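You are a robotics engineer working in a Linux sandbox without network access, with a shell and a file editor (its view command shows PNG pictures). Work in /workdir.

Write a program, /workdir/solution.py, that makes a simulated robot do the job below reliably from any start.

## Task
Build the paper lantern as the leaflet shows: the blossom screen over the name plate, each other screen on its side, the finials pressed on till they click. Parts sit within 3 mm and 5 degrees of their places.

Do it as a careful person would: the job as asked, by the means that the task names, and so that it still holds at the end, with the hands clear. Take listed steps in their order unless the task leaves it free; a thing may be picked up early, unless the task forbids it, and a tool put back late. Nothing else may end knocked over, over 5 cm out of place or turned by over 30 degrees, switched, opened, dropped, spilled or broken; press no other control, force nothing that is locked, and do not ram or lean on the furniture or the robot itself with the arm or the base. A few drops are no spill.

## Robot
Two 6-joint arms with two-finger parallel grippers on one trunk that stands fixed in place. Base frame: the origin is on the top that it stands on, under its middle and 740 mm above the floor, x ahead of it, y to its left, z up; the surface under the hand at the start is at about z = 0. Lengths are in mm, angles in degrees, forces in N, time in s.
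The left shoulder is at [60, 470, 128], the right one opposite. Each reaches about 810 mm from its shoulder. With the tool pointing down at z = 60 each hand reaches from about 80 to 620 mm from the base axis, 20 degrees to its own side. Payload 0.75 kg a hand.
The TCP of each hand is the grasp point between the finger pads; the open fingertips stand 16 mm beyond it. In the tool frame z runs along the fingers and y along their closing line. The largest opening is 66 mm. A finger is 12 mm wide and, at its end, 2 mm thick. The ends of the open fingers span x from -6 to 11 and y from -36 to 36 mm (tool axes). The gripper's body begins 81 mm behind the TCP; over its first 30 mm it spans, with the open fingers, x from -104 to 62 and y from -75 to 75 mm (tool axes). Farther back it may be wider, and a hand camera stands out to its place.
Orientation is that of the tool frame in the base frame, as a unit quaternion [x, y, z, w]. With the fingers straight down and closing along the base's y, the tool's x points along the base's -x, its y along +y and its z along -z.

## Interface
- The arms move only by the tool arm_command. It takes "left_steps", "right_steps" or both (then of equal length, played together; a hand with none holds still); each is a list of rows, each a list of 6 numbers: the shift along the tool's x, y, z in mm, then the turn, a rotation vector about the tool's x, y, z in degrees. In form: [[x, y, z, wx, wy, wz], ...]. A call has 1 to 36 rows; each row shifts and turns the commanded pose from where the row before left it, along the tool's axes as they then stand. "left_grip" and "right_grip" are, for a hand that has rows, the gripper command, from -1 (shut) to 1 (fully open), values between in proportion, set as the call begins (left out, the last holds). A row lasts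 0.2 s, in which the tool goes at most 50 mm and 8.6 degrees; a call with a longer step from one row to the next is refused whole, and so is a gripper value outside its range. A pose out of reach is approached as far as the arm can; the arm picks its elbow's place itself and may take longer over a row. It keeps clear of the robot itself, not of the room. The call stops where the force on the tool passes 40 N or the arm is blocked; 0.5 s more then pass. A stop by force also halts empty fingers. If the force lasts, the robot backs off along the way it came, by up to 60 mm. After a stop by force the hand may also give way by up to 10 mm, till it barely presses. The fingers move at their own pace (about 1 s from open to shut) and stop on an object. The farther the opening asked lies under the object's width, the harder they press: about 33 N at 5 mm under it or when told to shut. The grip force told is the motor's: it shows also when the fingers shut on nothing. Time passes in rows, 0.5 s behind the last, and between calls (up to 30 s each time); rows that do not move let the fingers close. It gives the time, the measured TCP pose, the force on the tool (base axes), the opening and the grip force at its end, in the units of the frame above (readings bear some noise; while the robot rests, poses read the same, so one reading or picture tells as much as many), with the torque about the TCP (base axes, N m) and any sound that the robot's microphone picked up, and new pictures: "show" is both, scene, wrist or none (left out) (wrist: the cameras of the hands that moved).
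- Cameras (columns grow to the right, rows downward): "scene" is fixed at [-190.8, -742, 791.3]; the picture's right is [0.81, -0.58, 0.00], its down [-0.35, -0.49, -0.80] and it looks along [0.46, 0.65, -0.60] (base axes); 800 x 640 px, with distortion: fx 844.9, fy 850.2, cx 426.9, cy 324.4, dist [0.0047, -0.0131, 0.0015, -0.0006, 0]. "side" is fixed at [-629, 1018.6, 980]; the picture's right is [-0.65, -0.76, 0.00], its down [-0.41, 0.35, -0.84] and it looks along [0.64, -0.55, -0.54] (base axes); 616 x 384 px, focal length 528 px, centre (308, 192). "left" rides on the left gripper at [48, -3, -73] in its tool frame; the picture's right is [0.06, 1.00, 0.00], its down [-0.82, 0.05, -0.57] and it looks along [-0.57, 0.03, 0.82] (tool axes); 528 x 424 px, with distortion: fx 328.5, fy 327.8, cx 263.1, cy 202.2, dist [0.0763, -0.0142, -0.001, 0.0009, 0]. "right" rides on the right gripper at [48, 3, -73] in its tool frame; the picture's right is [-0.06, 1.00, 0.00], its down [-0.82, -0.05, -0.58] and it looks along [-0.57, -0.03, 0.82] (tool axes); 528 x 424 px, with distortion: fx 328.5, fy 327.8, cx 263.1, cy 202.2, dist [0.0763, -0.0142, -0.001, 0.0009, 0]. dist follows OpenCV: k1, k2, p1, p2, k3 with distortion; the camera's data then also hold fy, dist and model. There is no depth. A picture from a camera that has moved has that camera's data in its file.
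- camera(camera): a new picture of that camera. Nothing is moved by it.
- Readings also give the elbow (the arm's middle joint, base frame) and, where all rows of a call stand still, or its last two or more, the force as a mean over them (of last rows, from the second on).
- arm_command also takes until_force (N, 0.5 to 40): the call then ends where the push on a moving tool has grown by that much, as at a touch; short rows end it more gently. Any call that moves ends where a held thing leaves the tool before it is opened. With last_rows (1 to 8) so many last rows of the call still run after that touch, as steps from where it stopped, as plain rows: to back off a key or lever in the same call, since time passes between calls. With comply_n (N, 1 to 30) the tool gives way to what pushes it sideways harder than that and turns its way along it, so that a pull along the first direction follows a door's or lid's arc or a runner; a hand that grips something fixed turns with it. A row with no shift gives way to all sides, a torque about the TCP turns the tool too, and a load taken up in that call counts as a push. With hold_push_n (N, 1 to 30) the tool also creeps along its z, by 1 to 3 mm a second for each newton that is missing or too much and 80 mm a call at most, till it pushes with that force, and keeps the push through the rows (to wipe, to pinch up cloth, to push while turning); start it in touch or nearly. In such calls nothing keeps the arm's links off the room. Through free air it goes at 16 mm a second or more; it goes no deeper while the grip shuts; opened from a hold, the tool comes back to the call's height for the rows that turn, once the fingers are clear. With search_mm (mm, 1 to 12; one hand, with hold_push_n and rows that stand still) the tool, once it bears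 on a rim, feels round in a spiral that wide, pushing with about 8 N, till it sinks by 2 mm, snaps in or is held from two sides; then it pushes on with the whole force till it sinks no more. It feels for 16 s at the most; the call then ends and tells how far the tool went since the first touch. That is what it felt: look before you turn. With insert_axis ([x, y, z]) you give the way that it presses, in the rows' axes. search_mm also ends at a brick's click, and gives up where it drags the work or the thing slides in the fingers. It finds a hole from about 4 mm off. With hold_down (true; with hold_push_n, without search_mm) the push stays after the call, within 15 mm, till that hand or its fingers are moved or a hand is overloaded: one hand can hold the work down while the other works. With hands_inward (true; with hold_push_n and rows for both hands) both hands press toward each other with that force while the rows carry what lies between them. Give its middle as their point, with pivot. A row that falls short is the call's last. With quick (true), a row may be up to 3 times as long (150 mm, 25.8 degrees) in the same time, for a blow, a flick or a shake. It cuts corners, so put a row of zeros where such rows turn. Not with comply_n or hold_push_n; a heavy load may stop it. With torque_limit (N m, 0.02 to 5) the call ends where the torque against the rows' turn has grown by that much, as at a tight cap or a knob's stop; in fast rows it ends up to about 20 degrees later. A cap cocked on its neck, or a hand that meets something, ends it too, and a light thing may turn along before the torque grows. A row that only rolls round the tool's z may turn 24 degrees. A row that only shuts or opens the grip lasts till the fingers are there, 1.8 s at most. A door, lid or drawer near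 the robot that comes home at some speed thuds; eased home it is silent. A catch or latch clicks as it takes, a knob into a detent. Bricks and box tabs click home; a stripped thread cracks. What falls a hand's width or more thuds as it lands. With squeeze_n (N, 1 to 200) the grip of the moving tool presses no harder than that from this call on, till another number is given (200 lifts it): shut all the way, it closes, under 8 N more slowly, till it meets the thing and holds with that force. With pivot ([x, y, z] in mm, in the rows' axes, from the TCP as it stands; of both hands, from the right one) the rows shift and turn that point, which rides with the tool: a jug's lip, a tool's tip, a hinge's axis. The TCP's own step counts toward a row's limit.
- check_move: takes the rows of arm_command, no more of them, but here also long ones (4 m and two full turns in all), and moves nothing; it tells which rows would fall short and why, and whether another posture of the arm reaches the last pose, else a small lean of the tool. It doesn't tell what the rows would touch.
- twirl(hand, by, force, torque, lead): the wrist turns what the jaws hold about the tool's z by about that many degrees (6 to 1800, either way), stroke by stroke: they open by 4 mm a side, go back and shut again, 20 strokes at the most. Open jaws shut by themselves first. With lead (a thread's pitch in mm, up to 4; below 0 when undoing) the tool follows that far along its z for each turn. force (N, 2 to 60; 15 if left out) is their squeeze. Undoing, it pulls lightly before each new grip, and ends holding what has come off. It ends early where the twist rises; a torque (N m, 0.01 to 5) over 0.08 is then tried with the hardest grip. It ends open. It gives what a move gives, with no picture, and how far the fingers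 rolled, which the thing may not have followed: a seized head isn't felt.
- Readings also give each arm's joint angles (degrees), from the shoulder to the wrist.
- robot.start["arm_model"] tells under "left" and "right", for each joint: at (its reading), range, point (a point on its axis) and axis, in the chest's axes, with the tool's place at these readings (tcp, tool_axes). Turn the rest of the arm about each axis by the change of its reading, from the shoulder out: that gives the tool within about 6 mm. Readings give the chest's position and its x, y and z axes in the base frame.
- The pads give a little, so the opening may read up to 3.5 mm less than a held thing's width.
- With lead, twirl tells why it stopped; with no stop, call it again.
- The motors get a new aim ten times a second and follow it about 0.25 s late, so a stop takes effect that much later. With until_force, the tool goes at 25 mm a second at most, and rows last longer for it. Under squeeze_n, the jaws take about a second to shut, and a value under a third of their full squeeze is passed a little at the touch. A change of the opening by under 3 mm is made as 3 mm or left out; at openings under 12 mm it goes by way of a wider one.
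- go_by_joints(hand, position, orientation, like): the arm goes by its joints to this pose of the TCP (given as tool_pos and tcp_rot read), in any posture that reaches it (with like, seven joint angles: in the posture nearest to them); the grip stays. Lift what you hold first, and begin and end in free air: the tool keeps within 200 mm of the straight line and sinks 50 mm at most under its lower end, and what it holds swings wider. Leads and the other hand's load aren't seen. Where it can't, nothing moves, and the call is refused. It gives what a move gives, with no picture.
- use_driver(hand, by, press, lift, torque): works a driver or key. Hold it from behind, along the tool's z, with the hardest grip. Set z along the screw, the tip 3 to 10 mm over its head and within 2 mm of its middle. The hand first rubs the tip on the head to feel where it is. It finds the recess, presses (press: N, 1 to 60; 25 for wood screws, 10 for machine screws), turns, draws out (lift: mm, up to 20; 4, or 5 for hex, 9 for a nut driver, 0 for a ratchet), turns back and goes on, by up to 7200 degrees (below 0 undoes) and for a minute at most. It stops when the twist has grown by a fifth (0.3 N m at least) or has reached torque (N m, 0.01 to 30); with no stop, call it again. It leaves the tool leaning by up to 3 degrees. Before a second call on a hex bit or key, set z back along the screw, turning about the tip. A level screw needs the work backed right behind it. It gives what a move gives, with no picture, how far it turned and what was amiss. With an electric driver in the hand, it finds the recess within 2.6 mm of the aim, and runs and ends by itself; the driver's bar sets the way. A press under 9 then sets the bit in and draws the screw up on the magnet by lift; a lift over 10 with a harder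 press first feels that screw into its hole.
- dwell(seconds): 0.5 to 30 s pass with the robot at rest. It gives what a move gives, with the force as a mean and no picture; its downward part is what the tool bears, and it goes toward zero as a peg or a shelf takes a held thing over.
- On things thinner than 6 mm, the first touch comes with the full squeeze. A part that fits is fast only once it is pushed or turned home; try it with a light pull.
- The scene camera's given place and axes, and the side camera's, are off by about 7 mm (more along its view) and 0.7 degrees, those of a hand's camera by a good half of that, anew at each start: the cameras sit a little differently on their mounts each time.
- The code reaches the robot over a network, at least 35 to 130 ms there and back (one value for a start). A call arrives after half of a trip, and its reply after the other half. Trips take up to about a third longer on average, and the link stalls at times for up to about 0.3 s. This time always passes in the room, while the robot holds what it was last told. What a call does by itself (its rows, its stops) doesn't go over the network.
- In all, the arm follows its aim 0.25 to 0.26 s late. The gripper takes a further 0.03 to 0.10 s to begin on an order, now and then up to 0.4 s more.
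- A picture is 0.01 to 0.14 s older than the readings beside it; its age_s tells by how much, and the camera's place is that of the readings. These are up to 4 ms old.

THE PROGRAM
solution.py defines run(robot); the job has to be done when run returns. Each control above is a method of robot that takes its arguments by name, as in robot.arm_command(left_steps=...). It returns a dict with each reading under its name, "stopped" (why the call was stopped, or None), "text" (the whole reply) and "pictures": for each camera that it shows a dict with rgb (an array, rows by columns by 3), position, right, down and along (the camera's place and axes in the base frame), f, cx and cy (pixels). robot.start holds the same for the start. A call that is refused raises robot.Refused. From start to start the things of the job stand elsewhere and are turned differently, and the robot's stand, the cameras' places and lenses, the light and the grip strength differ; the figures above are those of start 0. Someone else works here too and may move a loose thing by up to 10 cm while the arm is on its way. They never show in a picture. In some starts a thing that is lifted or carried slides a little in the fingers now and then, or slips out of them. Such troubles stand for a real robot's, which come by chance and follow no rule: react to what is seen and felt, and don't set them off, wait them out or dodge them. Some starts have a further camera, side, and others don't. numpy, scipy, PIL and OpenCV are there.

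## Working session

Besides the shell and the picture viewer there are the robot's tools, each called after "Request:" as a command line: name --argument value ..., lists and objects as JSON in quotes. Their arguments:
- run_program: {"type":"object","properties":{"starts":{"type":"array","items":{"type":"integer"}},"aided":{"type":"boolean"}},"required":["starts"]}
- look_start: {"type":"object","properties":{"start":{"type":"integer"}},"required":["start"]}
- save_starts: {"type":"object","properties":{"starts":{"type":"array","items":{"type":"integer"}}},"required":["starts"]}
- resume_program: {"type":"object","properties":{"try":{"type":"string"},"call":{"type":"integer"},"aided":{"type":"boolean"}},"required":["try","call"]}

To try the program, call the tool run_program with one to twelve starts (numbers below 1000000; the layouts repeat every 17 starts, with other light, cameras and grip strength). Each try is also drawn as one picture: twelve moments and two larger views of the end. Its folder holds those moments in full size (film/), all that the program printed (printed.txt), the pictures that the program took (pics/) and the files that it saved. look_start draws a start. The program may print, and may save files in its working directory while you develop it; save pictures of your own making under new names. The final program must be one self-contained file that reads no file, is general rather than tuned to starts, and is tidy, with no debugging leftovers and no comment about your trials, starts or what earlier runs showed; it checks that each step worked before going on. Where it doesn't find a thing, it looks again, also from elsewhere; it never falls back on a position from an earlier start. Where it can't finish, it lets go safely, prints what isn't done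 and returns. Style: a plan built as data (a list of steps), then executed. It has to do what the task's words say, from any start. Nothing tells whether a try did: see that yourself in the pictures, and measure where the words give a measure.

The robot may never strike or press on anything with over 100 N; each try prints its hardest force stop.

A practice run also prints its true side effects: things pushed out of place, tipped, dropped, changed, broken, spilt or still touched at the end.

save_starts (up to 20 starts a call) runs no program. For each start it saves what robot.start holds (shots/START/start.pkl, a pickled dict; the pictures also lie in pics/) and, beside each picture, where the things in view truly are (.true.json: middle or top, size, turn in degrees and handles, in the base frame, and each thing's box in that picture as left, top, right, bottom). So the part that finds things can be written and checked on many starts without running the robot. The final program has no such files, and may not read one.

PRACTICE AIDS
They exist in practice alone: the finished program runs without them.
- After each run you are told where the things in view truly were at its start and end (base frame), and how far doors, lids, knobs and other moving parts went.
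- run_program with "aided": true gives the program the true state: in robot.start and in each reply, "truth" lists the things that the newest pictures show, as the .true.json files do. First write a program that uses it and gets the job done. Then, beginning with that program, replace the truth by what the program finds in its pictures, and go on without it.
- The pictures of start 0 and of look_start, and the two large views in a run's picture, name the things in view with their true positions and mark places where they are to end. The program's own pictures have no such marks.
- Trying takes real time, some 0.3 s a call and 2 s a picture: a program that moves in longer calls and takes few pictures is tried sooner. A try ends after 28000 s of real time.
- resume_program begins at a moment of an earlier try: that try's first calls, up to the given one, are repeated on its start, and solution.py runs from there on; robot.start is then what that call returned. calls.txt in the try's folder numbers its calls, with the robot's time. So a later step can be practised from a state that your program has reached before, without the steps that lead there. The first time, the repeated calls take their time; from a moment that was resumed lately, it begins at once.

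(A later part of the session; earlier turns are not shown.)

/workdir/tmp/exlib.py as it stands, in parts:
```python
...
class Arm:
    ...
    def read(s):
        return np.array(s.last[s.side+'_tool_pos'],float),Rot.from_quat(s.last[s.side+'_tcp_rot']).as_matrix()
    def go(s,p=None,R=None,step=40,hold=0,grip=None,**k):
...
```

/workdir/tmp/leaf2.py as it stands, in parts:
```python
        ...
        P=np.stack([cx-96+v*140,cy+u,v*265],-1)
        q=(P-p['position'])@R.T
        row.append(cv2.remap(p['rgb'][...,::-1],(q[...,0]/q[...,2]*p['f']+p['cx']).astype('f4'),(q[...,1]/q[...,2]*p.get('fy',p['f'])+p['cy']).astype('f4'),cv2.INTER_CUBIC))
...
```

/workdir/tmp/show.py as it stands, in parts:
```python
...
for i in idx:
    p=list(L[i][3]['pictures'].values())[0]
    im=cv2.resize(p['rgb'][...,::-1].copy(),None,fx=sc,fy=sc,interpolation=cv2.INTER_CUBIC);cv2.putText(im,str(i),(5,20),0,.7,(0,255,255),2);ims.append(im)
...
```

View /workdir/tmp/a.png

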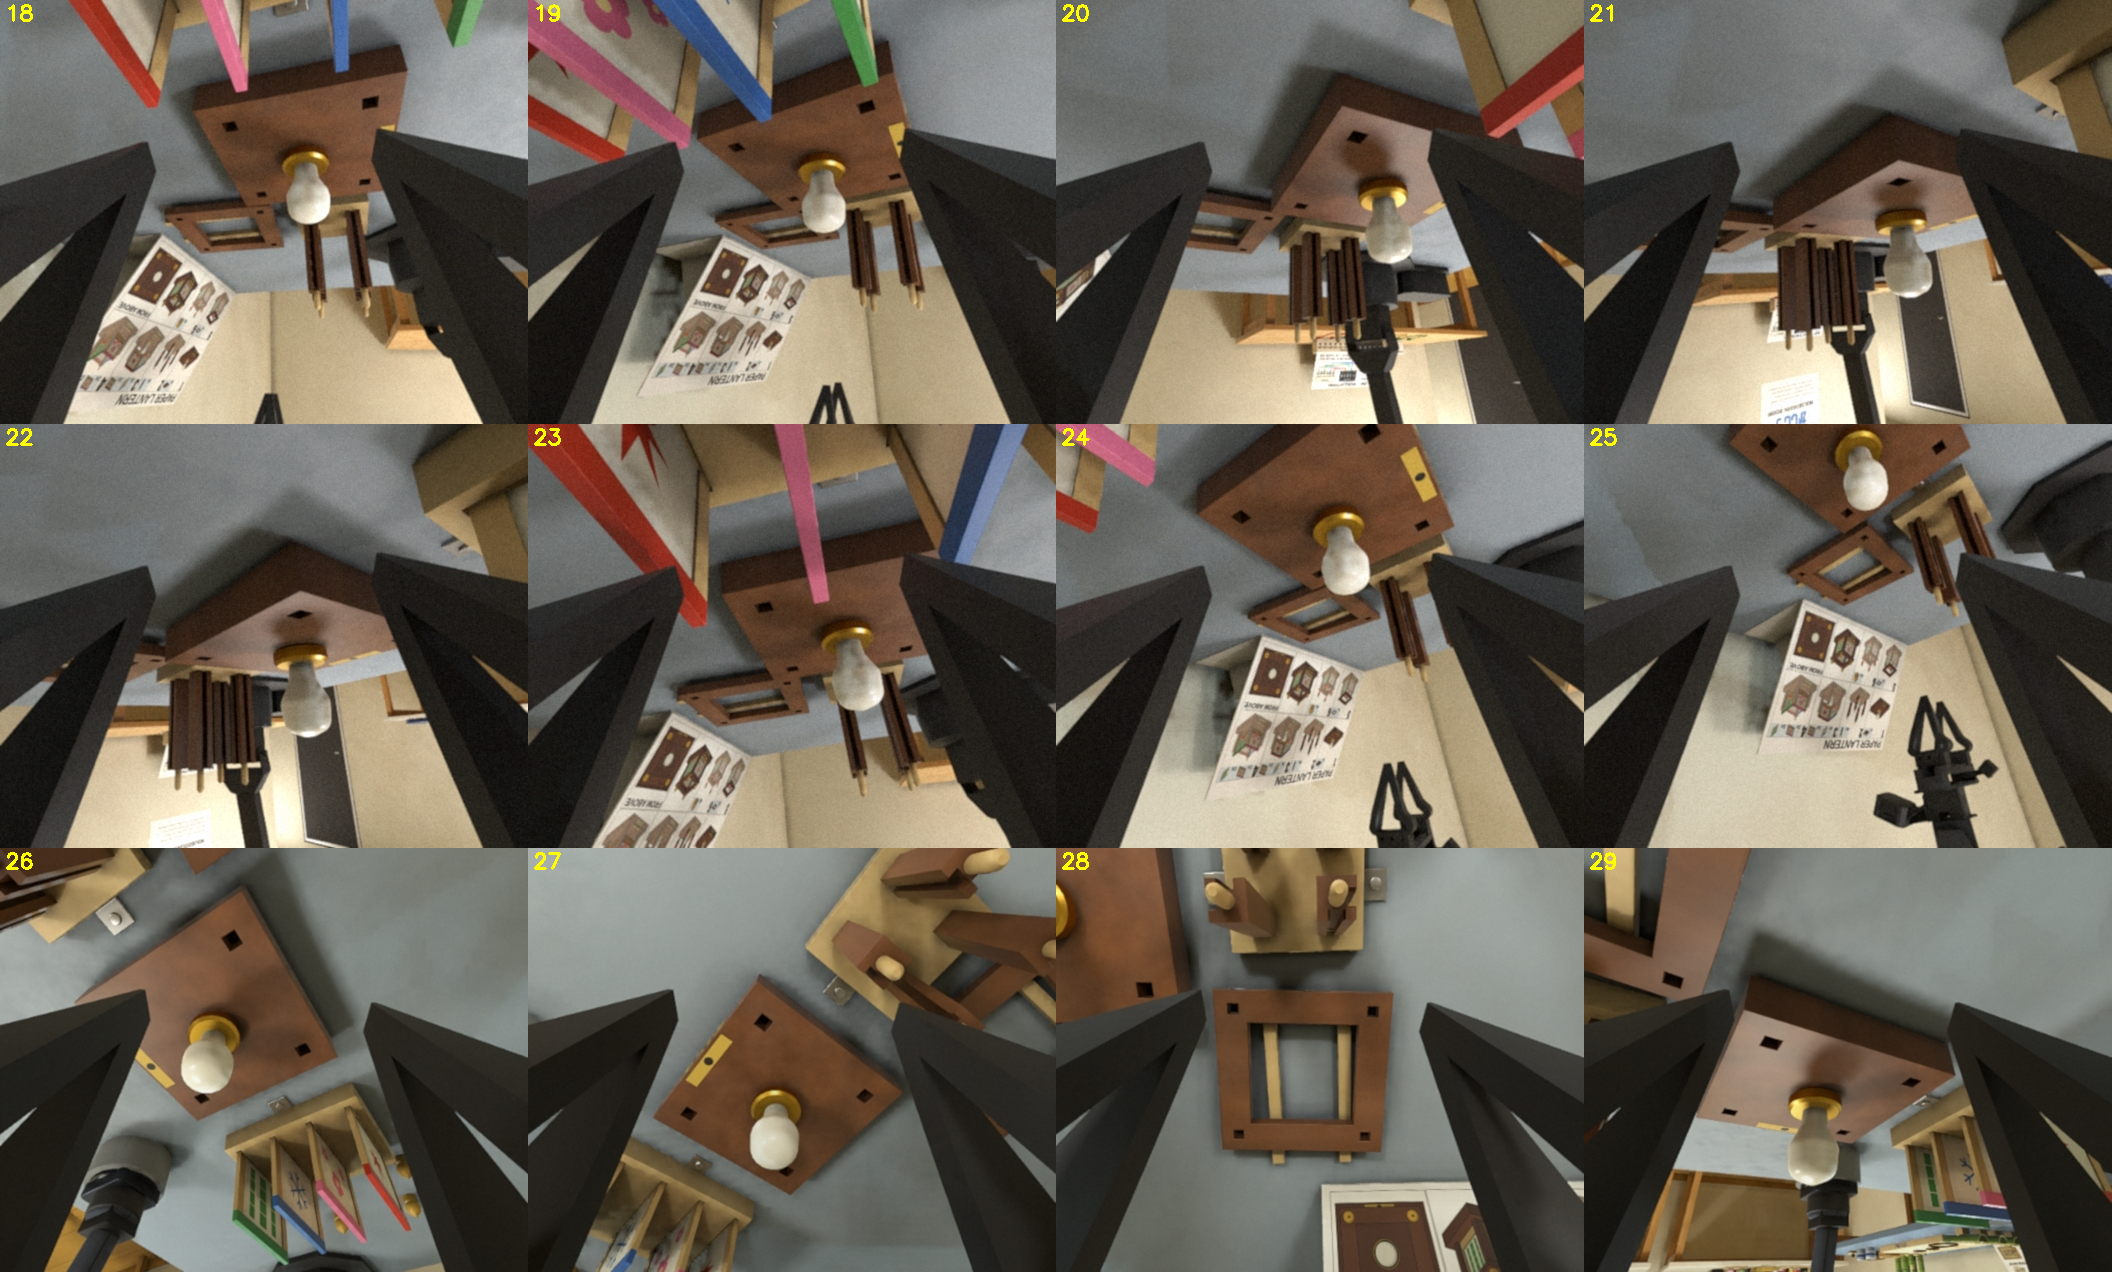

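```bash
mkdir -p /workdir/src; cd /workdir; cat > src/a_geom.py <<'E'
import itertools
from collections import namedtuple

import cv2
import numpy as np
from scipy.spatial import ConvexHull
from scipy.spatial.transform import Rotation

# ---------------------------------------------------------------- poses (4 x 4, mm)

X, Y, Z = np.eye(3)
FINGERS_DOWN = np.diag([-1.0, 1.0, -1.0])


def pose(place=(0, 0, 0), axes=None):
    T = np.eye(4)
    T[:3, 3] = place
    if axes is not None:
        T[:3, :3] = axes
    return T


def shift(x=0.0, y=0.0, z=0.0):
    return pose((x, y, z))


def turn(axis, degrees):
    return pose(axes=Rotation.from_rotvec(np.radians(degrees) * np.asarray(axis, float)).as_matrix())


def inverse(T):
    return pose(-T[:3, :3].T @ T[:3, 3], T[:3, :3].T)


def apply(T, points):
    return np.asarray(points, float) @ T[:3, :3].T + T[:3, 3]


def step_pose(step):
    """The pose made by a shift (mm) and a rotation vector (degrees)."""
    return pose(step[:3], Rotation.from_rotvec(np.radians(step[3:])).as_matrix())


def step_between(A, B):
    """The step, in A's axes, that leads from A to B."""
    D = inverse(A) @ B
    return np.r_[D[:3, 3], np.degrees(Rotation.from_matrix(D[:3, :3]).as_rotvec())]


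def heading(T):
    return np.degrees(np.arctan2(T[1, 0], T[0, 0]))


def lean(T):
    return np.degrees(np.arccos(np.clip(T[2, 2], -1, 1)))


def wrap(degrees, period=360):
    return (degrees + period / 2) % period - period / 2


def length(v):
    return float(np.linalg.norm(v))


# ---------------------------------------------------------------- shapes

COLOURS = {
    "table": (120, 130, 136), "walnut": (125, 76, 50), "pine": (195, 165, 110), "gold": (190, 140, 40),
    "white": (220, 215, 200), "black": (40, 40, 38), "plate": (210, 172, 70), "pink": (215, 100, 145),
    "green": (55, 140, 60), "red": (185, 45, 30), "blue": (50, 95, 180),
}
MATERIALS = list(COLOURS)


def tone(rgb):
    """Log brightness and two log colour ratios: their steps do not depend on light or colour cast."""
    r, g, b = np.moveaxis(np.log(np.asarray(rgb, np.float32) + 6), -1, 0)
    return np.stack([(r + g + b) / 3, r - g, b - g], -1)


TONES = tone(list(COLOURS.values()))


class Solid:
    """A convex piece of one material."""

    def __init__(self, points, material, traced=True):
        self.hull = ConvexHull(np.asarray(points, float))
        self.corners = self.hull.points[self.hull.vertices]
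        self.planes = np.unique(np.round(self.hull.equations, 5) + 0.0, axis=0)
        self.material = MATERIALS.index(material)
        self.traced = traced

    def holds(self, points):
        return (points @ self.planes[:, :3].T + self.planes[:, 3]).max(1) < 0

    def edge_samples(self, spacing):
        """Rows of point, tangent, the two faces' normals, length stood for and a rank for thinning."""
        hull = self.hull
        for face, others in enumerate(hull.neighbors):
            for k, other in enumerate(others):
                n1, n2 = hull.equations[face, :3], hull.equations[other, :3]
                if other < face or n1 @ n2 > 0.9999:
                    continue
                a, b = hull.points[np.delete(hull.simplices[face], k)]
                size = length(b - a)
                count = int(size / spacing + 0.77) or 1
                for i in range(count):
                    rank = (0.618034 * (i + face)) % 1
                    yield np.r_[a + (b - a) * (i + 0.5) / count, (b - a) / size, n1, n2, size / count, rank]


class Shape:
    """A union of solids, with points along the edges that a camera can see."""

    def __init__(self, solids):
        self.solids = solids
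        kept = []
        for solid in (s for s in solids if s.traced):
            rows = np.array(list(solid.edge_samples(1.5)))
            points, across = rows[:, :3], 0.1 * (rows[:, 6:9] - rows[:, 9:12])
            for other in solids:
                if other is not solid and other.material == solid.material:
                    rows[other.holds(points + across) | other.holds(points - across), 12] = 0
            kept.append(rows[rows[:, 12] > 0])
        self.edges = np.vstack(kept) if kept else np.zeros((0, 14))
        self.corners = np.vstack([s.corners for s in solids])


def box(xs, ys, zs, material, traced=True):
    return Solid(list(itertools.product(xs, ys, zs)), material, traced)


def about(middle, size):
    return middle - size / 2, middle + size / 2


def slab(xs, ys, zs, holes, material):
    """A box with upright rectangular holes (x range, y range), as a list of boxes."""
    cuts = sorted({*xs, *(x for hole in holes for x in hole[0])})
    boxes = []
    for x0, x1 in zip(cuts, cuts[1:]):
        gaps = sorted(y for hx, hy in holes if hx[0] < (x0 + x1) / 2 < hx[1] for y in hy)
        stops = [ys[0], *gaps, ys[1]]
        boxes += [box((x0, x1), (y0, y1), zs, material) for y0, y1 in zip(stops[::2], stops[1::2]) if y1 > y0]
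    return boxes


def turned(profile, material, traced=True, sides=20):
    """A convex solid of revolution about z from (radius, height) pairs."""
    angles = np.arange(sides) * 2 * np.pi / sides
    return Solid([(r * np.cos(a), r * np.sin(a), z) for r, z in profile for a in angles], material, traced)


E
cat > src/c_vision.py <<'E'
# ---------------------------------------------------------------- what is known of the room

class Node:
    """A frame that hangs on another one (or on the table), perhaps with a shape."""

    def __init__(self, name, index, shape):
        self.name, self.shape = name, shape
        self.span = slice(6 * index, 6 * index + 6)
        self.parent, self.local = None, np.eye(4)

    @property
    def pose(self):
        return self.local if self.parent is None else self.parent.pose @ self.local

    @property
    def place(self):
        return self.pose[:3, 3]

    def line(self):
        return [self] + (self.parent.line() if self.parent else [])


class World:
    """A tree of frames with the joint uncertainty of their local poses (mm and degrees)."""

    def __init__(self):
        self.nodes, self.doubt = [], np.zeros((0, 0))

    def add(self, name, parent, local, spread, shape=None):
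        node = Node(name, len(self.nodes), shape)
        self.nodes.append(node)
        self.doubt = np.pad(self.doubt, (0, 6))
        self.hang(node, parent, local, spread)
        return node

    def hang(self, node, parent, local, spread):
        node.parent, node.local = parent, local
        self.doubt[node.span, :] = self.doubt[:, node.span] = 0
        self.loosen(node, spread)

    def loosen(self, node, spread):
        self.doubt[node.span, node.span] += np.diag(np.square(spread))

    def fade(self, node, keep, spread):
        """Let a node's offset decay to nothing, and its uncertainty to spread."""
        node.local = step_pose(keep * step_between(np.eye(4), node.local))
        self.doubt[node.span, :] *= keep
        self.doubt[:, node.span] *= keep
        self.loosen(node, np.sqrt(1 - keep ** 2) * np.asarray(spread))

    def sensitivity(self, node, seen_from, points, directions):
        """How points of node move along directions, as seen from another node, with every local pose."""
        J = np.zeros((len(points), len(self.doubt)))
        for sign, chain in ((1, node.line()), (-1, seen_from.line() if seen_from else [])):
            for link in chain:
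                T = link.pose
                moment = np.radians(np.cross(points - T[:3, 3], directions))
                J[:, link.span] += sign * np.hstack([directions @ T[:3, :3], moment @ T[:3, :3]])
        return J

    def spread(self, node, seen_from, point=(0, 0, 0)):
        """The uncertainty, along the room's axes, of a point of node as seen from another node."""
        J = self.sensitivity(node, seen_from, np.tile(apply(node.pose, point), (3, 1)), np.eye(3))
        return np.sqrt(np.maximum(np.diag(J @ self.doubt @ J.T), 0))

    def save(self):
        return [(n.parent, n.local) for n in self.nodes], self.doubt.copy()

    def restore(self, saved):
        for node, (parent, local) in zip(self.nodes, saved[0]):
            node.parent, node.local = parent, local
        self.doubt = saved[1].copy()


# ---------------------------------------------------------------- pictures

class View:
    """A picture and the node of the camera that took it."""

    def __init__(self, picture, camera):
        self.camera = camera
        self.rgb = cv2.GaussianBlur(np.asarray(picture["rgb"], np.float32), (0, 0), 0.6)
        self.focal = np.array([picture["f"], picture.get("fy", picture["f"])], float)
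        self.centre = np.array([picture["cx"], picture["cy"]], float)
        self.dist = np.asarray(picture.get("dist", np.zeros(5)), float)
        self.size = np.array(self.rgb.shape[1::-1])

    def pixels(self, flat):
        """Pixels of points given as x / z, y / z in the camera's axes."""
        k1, k2, p1, p2, k3 = self.dist
        x, y = np.moveaxis(np.clip(flat, -1.4, 1.4), -1, 0)
        r2 = x * x + y * y
        gain = 1 + r2 * (k1 + r2 * (k2 + r2 * k3))
        bent = [x * gain + 2 * p1 * x * y + p2 * (r2 + 2 * x * x), y * gain + p1 * (r2 + 2 * y * y) + 2 * p2 * x * y]
        return np.stack(bent, -1) * self.focal + self.centre

    def flatten(self, points):
        seen = apply(inverse(self.camera.pose), points)
        return seen[..., :2] / np.maximum(seen[..., 2:], 1e-3), seen[..., 2]

    def inside(self, pixels, margin=3):
        return ((pixels > margin) & (pixels < self.size - 1 - margin)).all(-1)

    def read(self, pixels):
        u, v = np.moveaxis(pixels.astype(np.float32), -1, 0)
        return cv2.remap(self.rgb, u, v, cv2.INTER_CUBIC, borderMode=cv2.BORDER_REPLICATE)


Hits = namedtuple("Hits", "depth normal material owner")


def cast(world, camera, flat):
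    """What the camera's rays meet first; owner is the node's number, or -1 for the table."""
    C = camera.pose
    rays = np.c_[flat, np.ones(len(flat))]
    depth = C[2, 3] / np.maximum(-rays @ C[2, :3], 1e-3)
    hits = Hits(depth, np.tile(Z, (len(flat), 1)), np.zeros(len(flat), int), np.full(len(flat), -1))
    for number, node in enumerate(world.nodes):
        if node.shape is None:
            continue
        T = node.pose
        to_camera = inverse(C) @ T
        eye = inverse(to_camera)[:3, 3]
        for solid in node.shape.solids:
            corners = apply(to_camera, solid.corners)
            if corners[:, 2].max() < 1:
                continue
            which = np.arange(len(flat))
            if corners[:, 2].min() > 1:
                outline = corners[:, :2] / corners[:, 2:]
                low, high = outline.min(0), outline.max(0)
                which = which[(flat[:, 0] > low[0]) & (flat[:, 0] < high[0])
                              & (flat[:, 1] > low[1]) & (flat[:, 1] < high[1])]
            if not len(which):
                continue
            normals = solid.planes[:, :3]
            rate = rays[which] @ (to_camera[:3, :3] @ normals.T) + 1e-12
            reach = -(normals @ eye + solid.planes[:, 3]) / rate
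            entries = np.where(rate < 0, reach, -np.inf)
            entry = entries.max(1)
            met = (entry < np.where(rate > 0, reach, np.inf).min(1)) & (entry > 0) & (entry < depth[which])
            which = which[met]
            depth[which] = entry[met]
            hits.normal[which] = normals[entries[met].argmax(1)] @ T[:3, :3].T
            hits.material[which], hits.owner[which] = solid.material, number
    return hits


Edges = namedtuple("Edges", "owner point pixel normal step J")
EDGE_SPACING = 4.0      # pixels between the points at which an edge is looked for
EDGE_NOISE = 1.4        # pixels; wider than one point's scatter, as neighbours share their errors


def expected_edges(world, view):
    """Points of the edges that the view should show, with the colour step across each."""
    C = view.camera.pose
    focal = view.focal.mean()
    found = []
    for number, node in enumerate(world.nodes):
        if node.shape is None:
            continue
        T, rows = node.pose, node.shape.edges
        sight = apply(inverse(T), C[:3, 3]) - rows[:, :3]
        front1, front2 = (sight * rows[:, 6:9]).sum(1) > 0, (sight * rows[:, 9:12]).sum(1) > 0
        sharp = (rows[:, 6:9] * rows[:, 9:12]).sum(1) < 0.5
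        rows = rows[(front1 != front2) | (front1 & sharp)]
        points = apply(T, rows[:, :3])
        flat, depth = view.flatten(points)
        along = view.flatten(points + 0.1 * rows[:, 3:6] @ T[:3, :3].T)[0] - flat
        rate = np.linalg.norm(along, axis=1) + 1e-12
        keep = (depth > 10) & view.inside(view.pixels(flat), 5)
        keep &= rows[:, 13] < 10 * rate * focal * rows[:, 12] / EDGE_SPACING
        across = np.c_[-along[:, 1], along[:, 0]] / rate[:, None]
        found.append(np.c_[np.full(len(rows), number), points, flat, depth, across][keep])
    found = np.vstack(found)
    found = found[cast(world, view.camera, found[:, 4:6]).depth > found[:, 6] - 0.4]
    probes = found[:, 4:6] + np.array([-2.6, -0.25, 0.25, 2.6])[:, None, None] * found[:, 7:9] / focal
    hits = cast(world, view.camera, probes.reshape(-1, 2))
    normal, material = hits.normal.reshape(4, -1, 3), hits.material.reshape(4, -1)
    depth = hits.depth.reshape(4, -1)
    alike = (material[:-1] == material[1:]) & ((normal[:-1] * normal[1:]).sum(2) > [[0.3], [0.9], [0.3]])
    keep = alike[0] & alike[2] & (~alike[1] | (np.abs(depth[1] - depth[2]) > 8))
    look = TONES[material] + np.multiply.outer(0.45 * normal[..., 2], X)
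    owner, points, flat, depth, across = np.split(found[keep], [1, 4, 6, 7], axis=1)
    owner = owner[:, 0].astype(int)
    pixel = view.pixels(flat)
    normal = (view.pixels(flat + 1e-4 * across) - pixel) / 1e-4
    gain = np.linalg.norm(normal, axis=1, keepdims=True)
    pull = (np.c_[across, -(across * flat).sum(1)] * gain / depth) @ C[:3, :3].T
    J = np.zeros((len(owner), len(world.doubt)))
    for number in np.unique(owner):
        mine = owner == number
        J[mine] = world.sensitivity(world.nodes[number], view.camera, points[mine], pull[mine])
    return Edges(owner, points, pixel, normal / gain, (look[3] - look[0])[keep], J)


def find_edges(view, edges, reach, most=5):
    """For each expected point: the offsets (pixels) of the picture's edges across it, and how well they suit."""
    if not len(edges.owner):
        return np.zeros((0, most)), np.zeros((0, most))
    half = int(max(reach.max(), most)) + 3
    offsets = np.arange(-half, half + 0.1, 0.5)
    line = edges.pixel[:, None] + offsets[:, None] * edges.normal[:, None]
    side = 1.5 * edges.normal[:, None, ::-1] * [1, -1]
    strips = [view.read(line + k * side) for k in (-1, 0, 1)]
    strip = np.maximum(sum(strips) / 3, 0)
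    slope = np.linalg.norm(strip[:, 6:-4] - strip[:, 4:-6], axis=2)
    sideways = np.linalg.norm(strips[2] - strips[0], axis=2)[:, 5:-5] / 3
    tones = tone(strip)
    seen = (tones[:, 10:] + tones[:, 9:-1] - tones[:, 1:-9] - tones[:, :-10]) / 2
    miss = seen - edges.step[:, None]
    light, colour = np.abs(edges.step[:, :1]), np.linalg.norm(edges.step[:, 1:], axis=1, keepdims=True)
    suits = np.exp(-0.5 * ((miss[..., 0] / (0.5 + 0.3 * light)) ** 2
                           + (miss[..., 1:] ** 2).sum(2) / (0.12 + 0.35 * colour) ** 2))
    grain = 1.2 + 2 * np.percentile(slope, 30)
    score = (0.06 + 0.94 * suits) * (1 - np.exp(-(slope / grain / 1.5) ** 2)) / (1 + (1.5 * sideways / (slope + 0.1)) ** 4)
    offsets = offsets[5:-5]
    left, right = np.roll(slope, 1, 1), np.roll(slope, -1, 1)
    peak = (slope > left) & (slope >= right) & (np.abs(offsets) < reach[:, None]) & view.inside(line[:, 5:-5])
    peak[:, [0, -1]] = False
    exact = offsets + 0.25 * (left - right) / np.minimum(left + right - 2 * slope, -1e-6)
    best = np.argsort(-score * peak, 1)[:, :most]
    return np.take_along_axis(exact * peak, best, 1), np.take_along_axis(score * peak, best, 1)


def settle(A, offsets, scores, state, doubt, rounds):
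    """Pull the state to the edges while the tolerance contracts; gives state, uncertainty and merit."""
    for _ in range(rounds):
        tolerance = (0.45 + ((A @ doubt) * A).sum(1))[:, None]
        miss = offsets - (A @ state)[:, None]
        share = scores * np.exp(-0.5 * miss ** 2 / tolerance)
        share /= share.sum(1, keepdims=True) + 0.1
        weight = share.sum(1) / (EDGE_NOISE ** 2 + 2 * tolerance[:, 0] - 0.9)
        aim = (share * offsets).sum(1) / (share.sum(1) + 1e-12)
        after = np.linalg.inv(np.eye(len(state)) + (A.T * weight) @ A)
        state = after @ (A.T @ (weight * aim))
        doubt = 0.5 * (doubt + after)
    miss = offsets - (A @ state)[:, None]
    merit = np.log(0.1 + (scores * np.exp(-0.5 * miss ** 2)).sum(1)).sum() / 4 - 0.5 * state @ state
    return state, after, merit


def fit(world, views, passes=3, starts=4):
    """Update the world from pictures; gives {node: (edge points expected, share of them found)}."""
    values, vectors = np.linalg.eigh(world.doubt)
    root = vectors[:, values > 1e-7] * np.sqrt(values[values > 1e-7])
    before = [node.local for node in world.nodes]
    state, doubt = np.zeros(root.shape[1]), np.eye(root.shape[1])
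    dice = np.random.default_rng(0)
    for turn_number in range(passes):
        parts = []
        for view in views:
            edges = expected_edges(world, view)
            A = edges.J @ root
            reach = np.clip(3 + 3 * np.sqrt(((A @ doubt) * A).sum(1)), 4, 45)
            parts.append((edges.owner, A, *find_edges(view, edges, reach)))
        owner, A, offsets, scores = (np.concatenate(column) for column in zip(*parts))
        offsets = offsets + (A @ state)[:, None]
        tries = [(state, doubt), (state, doubt / 16)]
        if turn_number == 0:
            tries += [(dice.normal(size=len(state)) * 0.8, doubt / 3) for _ in range(starts)]
        state, after, _ = max((settle(A, offsets, scores, *start, 14) for start in tries), key=lambda t: t[2])
        doubt = 0.98 * after + 0.02 * doubt
        change = root @ state
        for node, local in zip(world.nodes, before):
            node.local = local @ step_pose(change[node.span])
    world.doubt = root @ after @ root.T
    met = ((np.abs(offsets - (A @ state)[:, None]) < 1.2) & (scores > 0.15)).any(1)
    return {world.nodes[n]: (int((owner == n).sum()), float(met[owner == n].mean())) for n in np.unique(owner)}


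E
cat > tmp/dims.py <<'E'
D=dict(base_t=30,sock=62,hole=12,plate_w=60,plate_y0=71,plate_y1=85,
 shoulder=16,body=109,gw=7.5,gd=5,pin=4,
 prx=52,pry=48,prt=22,srx=95,sry=65,srt=20,slot=7.5,slotl=114,
 stile=12,bar=10,bot=10,paper=1,win=50,chole=10,disc_r=20,disc_h=6,
 bulb_r=19,bulb_z=89,f_r=11.5,f_h=9,f_w=9,f_z=19,f_b=11.3)
def shapes(m,d):
    box,slab,about,turned,Shape=m.box,m.slab,m.about,m.turned,m.Shape
    import numpy as np
    S={}
    cs=[(a*d['sock'],b*d['sock']) for a in(-1,1) for b in(-1,1)]
    t=d['base_t']
    ball=lambda r,z,a0,a1,n=6:[(r*np.cos(a),z+r*np.sin(a)) for a in np.radians(np.linspace(a0,a1,n))]
    S['base']=Shape(slab((-88,88),(-88,88),(0,t),[(about(x,d['hole']),about(y,d['hole'])) for x,y in cs],'walnut')
       +[box(about(0,d['plate_w']),(-d['plate_y1'],-d['plate_y0']),(t-1,t+.3),'plate'),
         turned([(d['disc_r'],t),(d['disc_r'],t+d['disc_h'])],'gold'),turned([(10,t),(10,t+30),(18,t+45)],'white',False),
         turned(ball(d['bulb_r'],d['bulb_z'],-40,85),'white',False)])
    g,h=d['gw'],d['body']
    S['post']=Shape(slab((-10,10),(-10,10),(0,h),[((10-d['gd'],10),about(0,g)),(about(0,g),(10-d['gd'],10))],'walnut')
       +[turned([(d['pin'],h),(d['pin'],149-d['shoulder']-3),(2,149-d['shoulder'])],'pine')])
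    S['prack']=Shape([box((-d['prx'],d['prx']),(-d['pry'],d['pry']),(0,d['prt']),'pine')])
    S['srack']=Shape(slab((-d['srx'],d['srx']),(-d['sry'],d['sry']),(0,d['srt']),[(about(x,d['slot']),about(0,d['slotl'])) for x in(-75,-25,25,75)],'pine'))
    for c in ['pink','green','red','blue']:
        w=56.5;s=w-d['stile'];top=108-d['bar']
        S[c]=Shape([box((-w,w),(-3,3),(top,108),c),box((-w,-s),(-3,3),(0,top),'pine'),box((s,w),(-3,3),(0,top),'pine'),box((-s,s),(-3,3),(0,d['bot']),'pine'),box((-s,s),about(0,d['paper']),(d['bot'],top),'white',False)])
    S['crown']=Shape(slab((-79,79),(-79,79),(0,12),[(about(x,d['chole']),about(y,d['chole'])) for x,y in cs]+[((-d['win'],d['win']),)*2],'walnut'))
    S['finial']=Shape([turned([(d['f_r'],0),(d['f_r'],d['f_h']),(d['f_w'],d['f_h']+2)],'gold'),turned(ball(d['f_b'],d['f_z'],-40,50,5)+[(.5,32)],'gold')])
    return S
E
cat > tmp/off.py <<'E'
import sys,types,pickle,glob,time,numpy as np,cv2
sys.path.insert(0,'/workdir/tmp')
np.set_printoptions(precision=2,suppress=True,linewidth=200)
def load(files=None):
    m=types.ModuleType('sol');sys.modules['sol']=m
    src=''.join(open(f).read() for f in (files or sorted(glob.glob('/workdir/src/*.py'))))
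    open('/workdir/tmp/_sol.py','w').write(src)
    exec(compile(src,'/workdir/tmp/_sol.py','exec'),m.__dict__);return m
def overlay(m,world,view,sc=2):
    e=m.expected_edges(world,view)
    o,s=m.find_edges(view,e,np.full(len(e.owner),4.))
    ok=((np.abs(o)<1.2)&(s>.15)).any(1)
    im=cv2.resize((255*(np.clip(view.rgb,0,255)/255)**.75).astype('u1')[...,::-1].copy(),None,fx=sc,fy=sc,interpolation=cv2.INTER_CUBIC)
    for p,k in zip(e.pixel,ok):
        cv2.circle(im,tuple(np.round(((p+.5)*sc-.5)*16).astype(int)),16 if sc>1.2 else 10,(0,255,0) if k else (255,0,255),-1,cv2.LINE_AA,4)
    return im
def mosaic(ims,nc,f='/workdir/tmp/a.png'):
    ims=list(ims)
    while len(ims)%nc: ims.append(ims[0]*0)
    cv2.imwrite(f,np.vstack([np.hstack(ims[i:i+nc]) for i in range(0,len(ims),nc)]))
E
cat > tmp/cal1.py <<'E'
from off import *
import dims
m=load(['src/a_geom.py','src/c_vision.py'])
from scipy.spatial.transform import Rotation as Rot
L=pickle.load(open('runs/003_start1/log.pkl','rb'))+pickle.load(open('runs/004_start1/log.pkl','rb'))[18:]
d=dims.D;S=dims.shapes(m,d)
def build(S,d):
    w=m.World();at=lambda x,y,z,a:m.shift(x,y,z)@m.turn(m.Z,a)
    f=[.5,.5,0,0,0,.5]
    w.add('base',None,at(234,127,0,-90),f,S['base'])
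    pr=w.add('prack',None,at(215,314.5,0,0),f,S['prack']);sr=w.add('srack',None,at(225,-95,0,0),f,S['srack'])
    for x,y,a in[(-30,27.5,-90),(30,27.5,0),(-30,-27.5,-90),(30,-27.5,180)]: w.add('post',pr,at(x,y,6+d['shoulder'],a),[.2,.2,0,.1,.1,.2],S['post'])
    for c,x in zip(['green','blue','pink','red'],(-75,-25,25,75)): w.add(c,sr,at(x,0,5,-90),[.2,.2,0,.3,0,.1],S[c])
    w.add('crown',None,at(379,315,10,-93),f,S['crown'])
    for x,y in[(152,-219),(187,-282),(298,-292),(318,-196)]: w.add('finial',None,at(x,y,0,0),[.5,.5,0,0,0,0],S['finial'])
    return w
def campose(p): return m.pose(p['position'],Rot.from_matrix(np.array([p['right'],p['down'],p['along']]).T).as_matrix())
if __name__=='__main__':
  ims=[];res={}
  for i,(n,side,rd,r) in enumerate(L):
    w=build(S,d);p=r['pictures'][side]
    T=m.pose(rd[side+'_tool_pos'],Rot.from_quat(rd[side+'_tcp_rot']).as_matrix())
    h=w.add('h',None,T,[7,7,7,3,3,3]);c=w.add('c',h,m.inverse(T)@campose(p),[0]*6)
    v=m.View(p,c);t=time.time();q=m.fit(w,[v],4,12)
    n=sum(a for a,b in q.values())
    print(i,side,m.step_between(T,h.pose),n,round(sum(a*b for a,b in q.values())/max(n,1),2),round(time.time()-t,1),rd[side+'_joint angles'])
    res[i]=h.pose
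    ims.append(overlay(m,w,v,1.25));cv2.putText(ims[-1],str(i),(5,520),0,.7,(0,255,255),2)
  pickle.dump((res,ims),open('tmp/cal1.pkl','wb'))
  mosaic([ims[i] for i in(1,3,5,7,9,12,13,16,20)],3)
E
export OPENBLAS_NUM_THREADS=1; python3 tmp/cal1.py
```

```text
0 left [ 3.14 -1.51  2.01 -0.68  0.17  4.89] 903 0.57 0.3 [63.8, 4.1, 0.0, 79.1, -0.4, 97.1, 63.6]
1 left [ 2.37 -2.26  3.6  -0.7   0.13  4.53] 1323 0.45 0.5 [75.5, 0.0, 0.0, 96.5, -0.8, 84.6, 75.4]
2 left [ 5.24 -0.34  3.99 -0.43 -0.46  5.09] 770 0.37 0.3 [68.0, 3.5, 0.0, 102.1, -0.8, 74.2, 68.2]
3 left [ 2.75 -1.15  3.79 -1.45  0.22  5.02] 1039 0.48 0.4 [68.5, -2.8, 0.0, 123.7, -0.8, 59.8, 69.0]
4 left [ 3.22  0.28  1.16 -0.4   0.11  4.72] 905 0.71 0.3 [51.9, -30.2, 0.0, 118.2, -0.7, 91.6, 51.8]
5 left [ 3.69  0.94  0.94 -0.37  0.05  5.19] 1118 0.74 0.4 [51.7, -30.1, 0.0, 127.1, -0.7, 82.4, 51.6]
6 left [ 1.04  0.88  1.97 -0.59  0.43  5.04] 1146 0.65 0.4 [39.2, -30.6, 0.0, 123.3, -0.3, 86.8, -50.7]
7 left [ 2.24  0.62  2.04 -0.7   0.58  5.12] 987 0.69 0.4 [-16.0, -37.0, 0.0, 140.6, 24.3, 83.1, -110.7]
8 left [ 1.86  2.46  0.19 -0.11  0.43  5.19] 231 0.86 0.1 [25.7, -1.0, 0.0, 91.1, -0.2, 90.0, 25.6]
9 left [ 2.95  1.37  0.61 -0.51  0.15  5.21] 530 0.78 0.2 [27.7, -1.9, 0.0, 111.5, -0.2, 71.0, 27.6]
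10 left [ 3.27 -1.54 -0.07 -0.8   0.55  4.38] 538 0.55 0.2 [44.9, 20.2, 0.0, 83.1, -0.4, 77.4, 89.8]
11 right [-0.38  2.96  0.    0.75 -1.08  0.47] 710 0.72 0.3 [69.5, 7.3, 0.0, 76.6, 0.1, 95.7, 69.6]
12 right [ 0.22  2.42 -0.19  0.49 -1.18 -0.3 ] 1345 0.61 0.4 [76.4, 6.9, 0.0, 95.0, 0.0, 78.5, 76.5]
13 right [-2.55  0.97  1.54  2.4   0.63  0.23] 1327 0.7 0.4 [68.0, 2.1, 0.0, 94.2, -0.2, 84.3, -21.8]
14 right [-0.28  0.59 -4.62  2.98  1.6  -0.33] 931 0.43 0.3 [57.6, 17.5, 0.0, 83.0, -0.2, 79.5, -32.0]
15 right [ 5.02 -0.32 -4.53  0.79 -2.3   1.46] 155 0.57 0.1 [36.4, -11.2, 0.0, 108.0, 0.8, 83.0, 36.0]
16 right [-5.57  1.82 -3.57  1.03  3.87 -0.12] 126 0.52 0.1 [37.7, -5.0, 0.0, 126.8, 0.9, 57.4, 37.2]
17 right [-1.61  1.6  -3.67 -1.14  3.71 -2.33] 128 0.56 0.1 [37.1, 1.2, 0.0, 128.9, 1.0, 49.1, 36.4]
18 right [-1.66  1.97  2.89  1.59  0.27 -0.47] 863 0.78 0.4 [62.9, -2.9, 0.0, 102.3, 8.6, 56.5, -20.5]
19 right [-2.3   3.22  1.67  1.09 -0.39 -0.66] 996 0.7 0.4 [76.6, -7.3, 0.0, 113.7, -6.9, 45.0, 13.1]
20 right [-0.63 -0.79 -0.82  0.74  2.12 -0.26] 845 0.49 0.3 [43.6, 29.8, 0.0, 66.1, 28.8, 77.3, -77.5]
21 right [-0.71  2.51 10.44  0.37  1.86 -0.57] 815 0.29 0.3 [39.8, 48.3, 0.0, 49.1, 38.9, 86.0, -92.5]
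22 right [ 2.44  1.83 11.25  0.66  0.97  0.27] 821 0.38 0.3 [41.7, 48.5, 0.0, 49.4, 37.6, 85.9, -94.2]
23 right [-0.86  2.24  1.92  1.38  0.7  -0.44] 1038 0.61 0.4 [56.1, 6.5, 0.0, 102.6, 19.7, 53.4, -34.6]
24 right [-0.77  0.86  4.89  0.68 -0.76 -0.94] 654 0.73 0.3 [76.7, -2.3, 0.0, 102.7, -4.7, 48.0, 20.9]
25 right [ 3.56 -0.66  3.45  0.64 -1.25 -0.11] 485 0.61 0.2 [76.7, 1.1, 0.0, 80.0, -4.3, 69.1, 23.5]
26 left [ 3.18 -1.18  4.79 -0.68 -0.48  4.65] 989 0.5 0.3 [45.1, 4.2, 0.0, 84.6, -0.4, 91.5, -74.5]
27 left [ 1.17  0.44  2.26 -0.42  0.33  5.06] 1255 0.56 0.5 [66.0, -17.1, 0.0, 108.7, 2.1, 98.2, 16.4]
28 left [ 3.52  0.98  0.74 -0.46  0.15  5.01] 620 0.67 0.2 [24.6, -4.5, 0.0, 97.3, 8.2, 105.1, 25.7]
29 left [ 1.39  2.62  1.25 -0.27  0.84  4.87] 1051 0.41 0.4 [29.4, 26.0, 0.0, 75.3, 16.9, 88.5, -122.5]
30 left [ 3.39  2.69  0.17 -0.33  0.35  5.02] 844 0.53 0.3 [42.7, 33.3, 0.0, 63.4, -0.5, 84.0, 162.9]
31 left [ 4.52  1.74  3.56 -0.17 -0.16  4.79] 1083 0.53 0.4 [52.8, 12.5, 0.0, 81.3, 5.5, 79.4, 141.6]
32 left [ 3.36  1.17  1.34 -0.42  0.05  4.98] 970 0.66 0.4 [27.0, -28.5, 0.0, 122.8, 4.2, 93.7, 26.7]
33 left [ 1.27  3.58 -0.17 -0.02  0.76  5.44] 388 0.7 0.2 [-3.4, -8.0, 0.0, 118.4, 8.1, 62.1, -47.3]
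34 left [ 0.95  0.05 -0.77 -0.85  1.    4.94] 1284 0.51 0.5 [-8.7, 6.6, 0.0, 98.7, 17.7, 84.4, -122.1]
```

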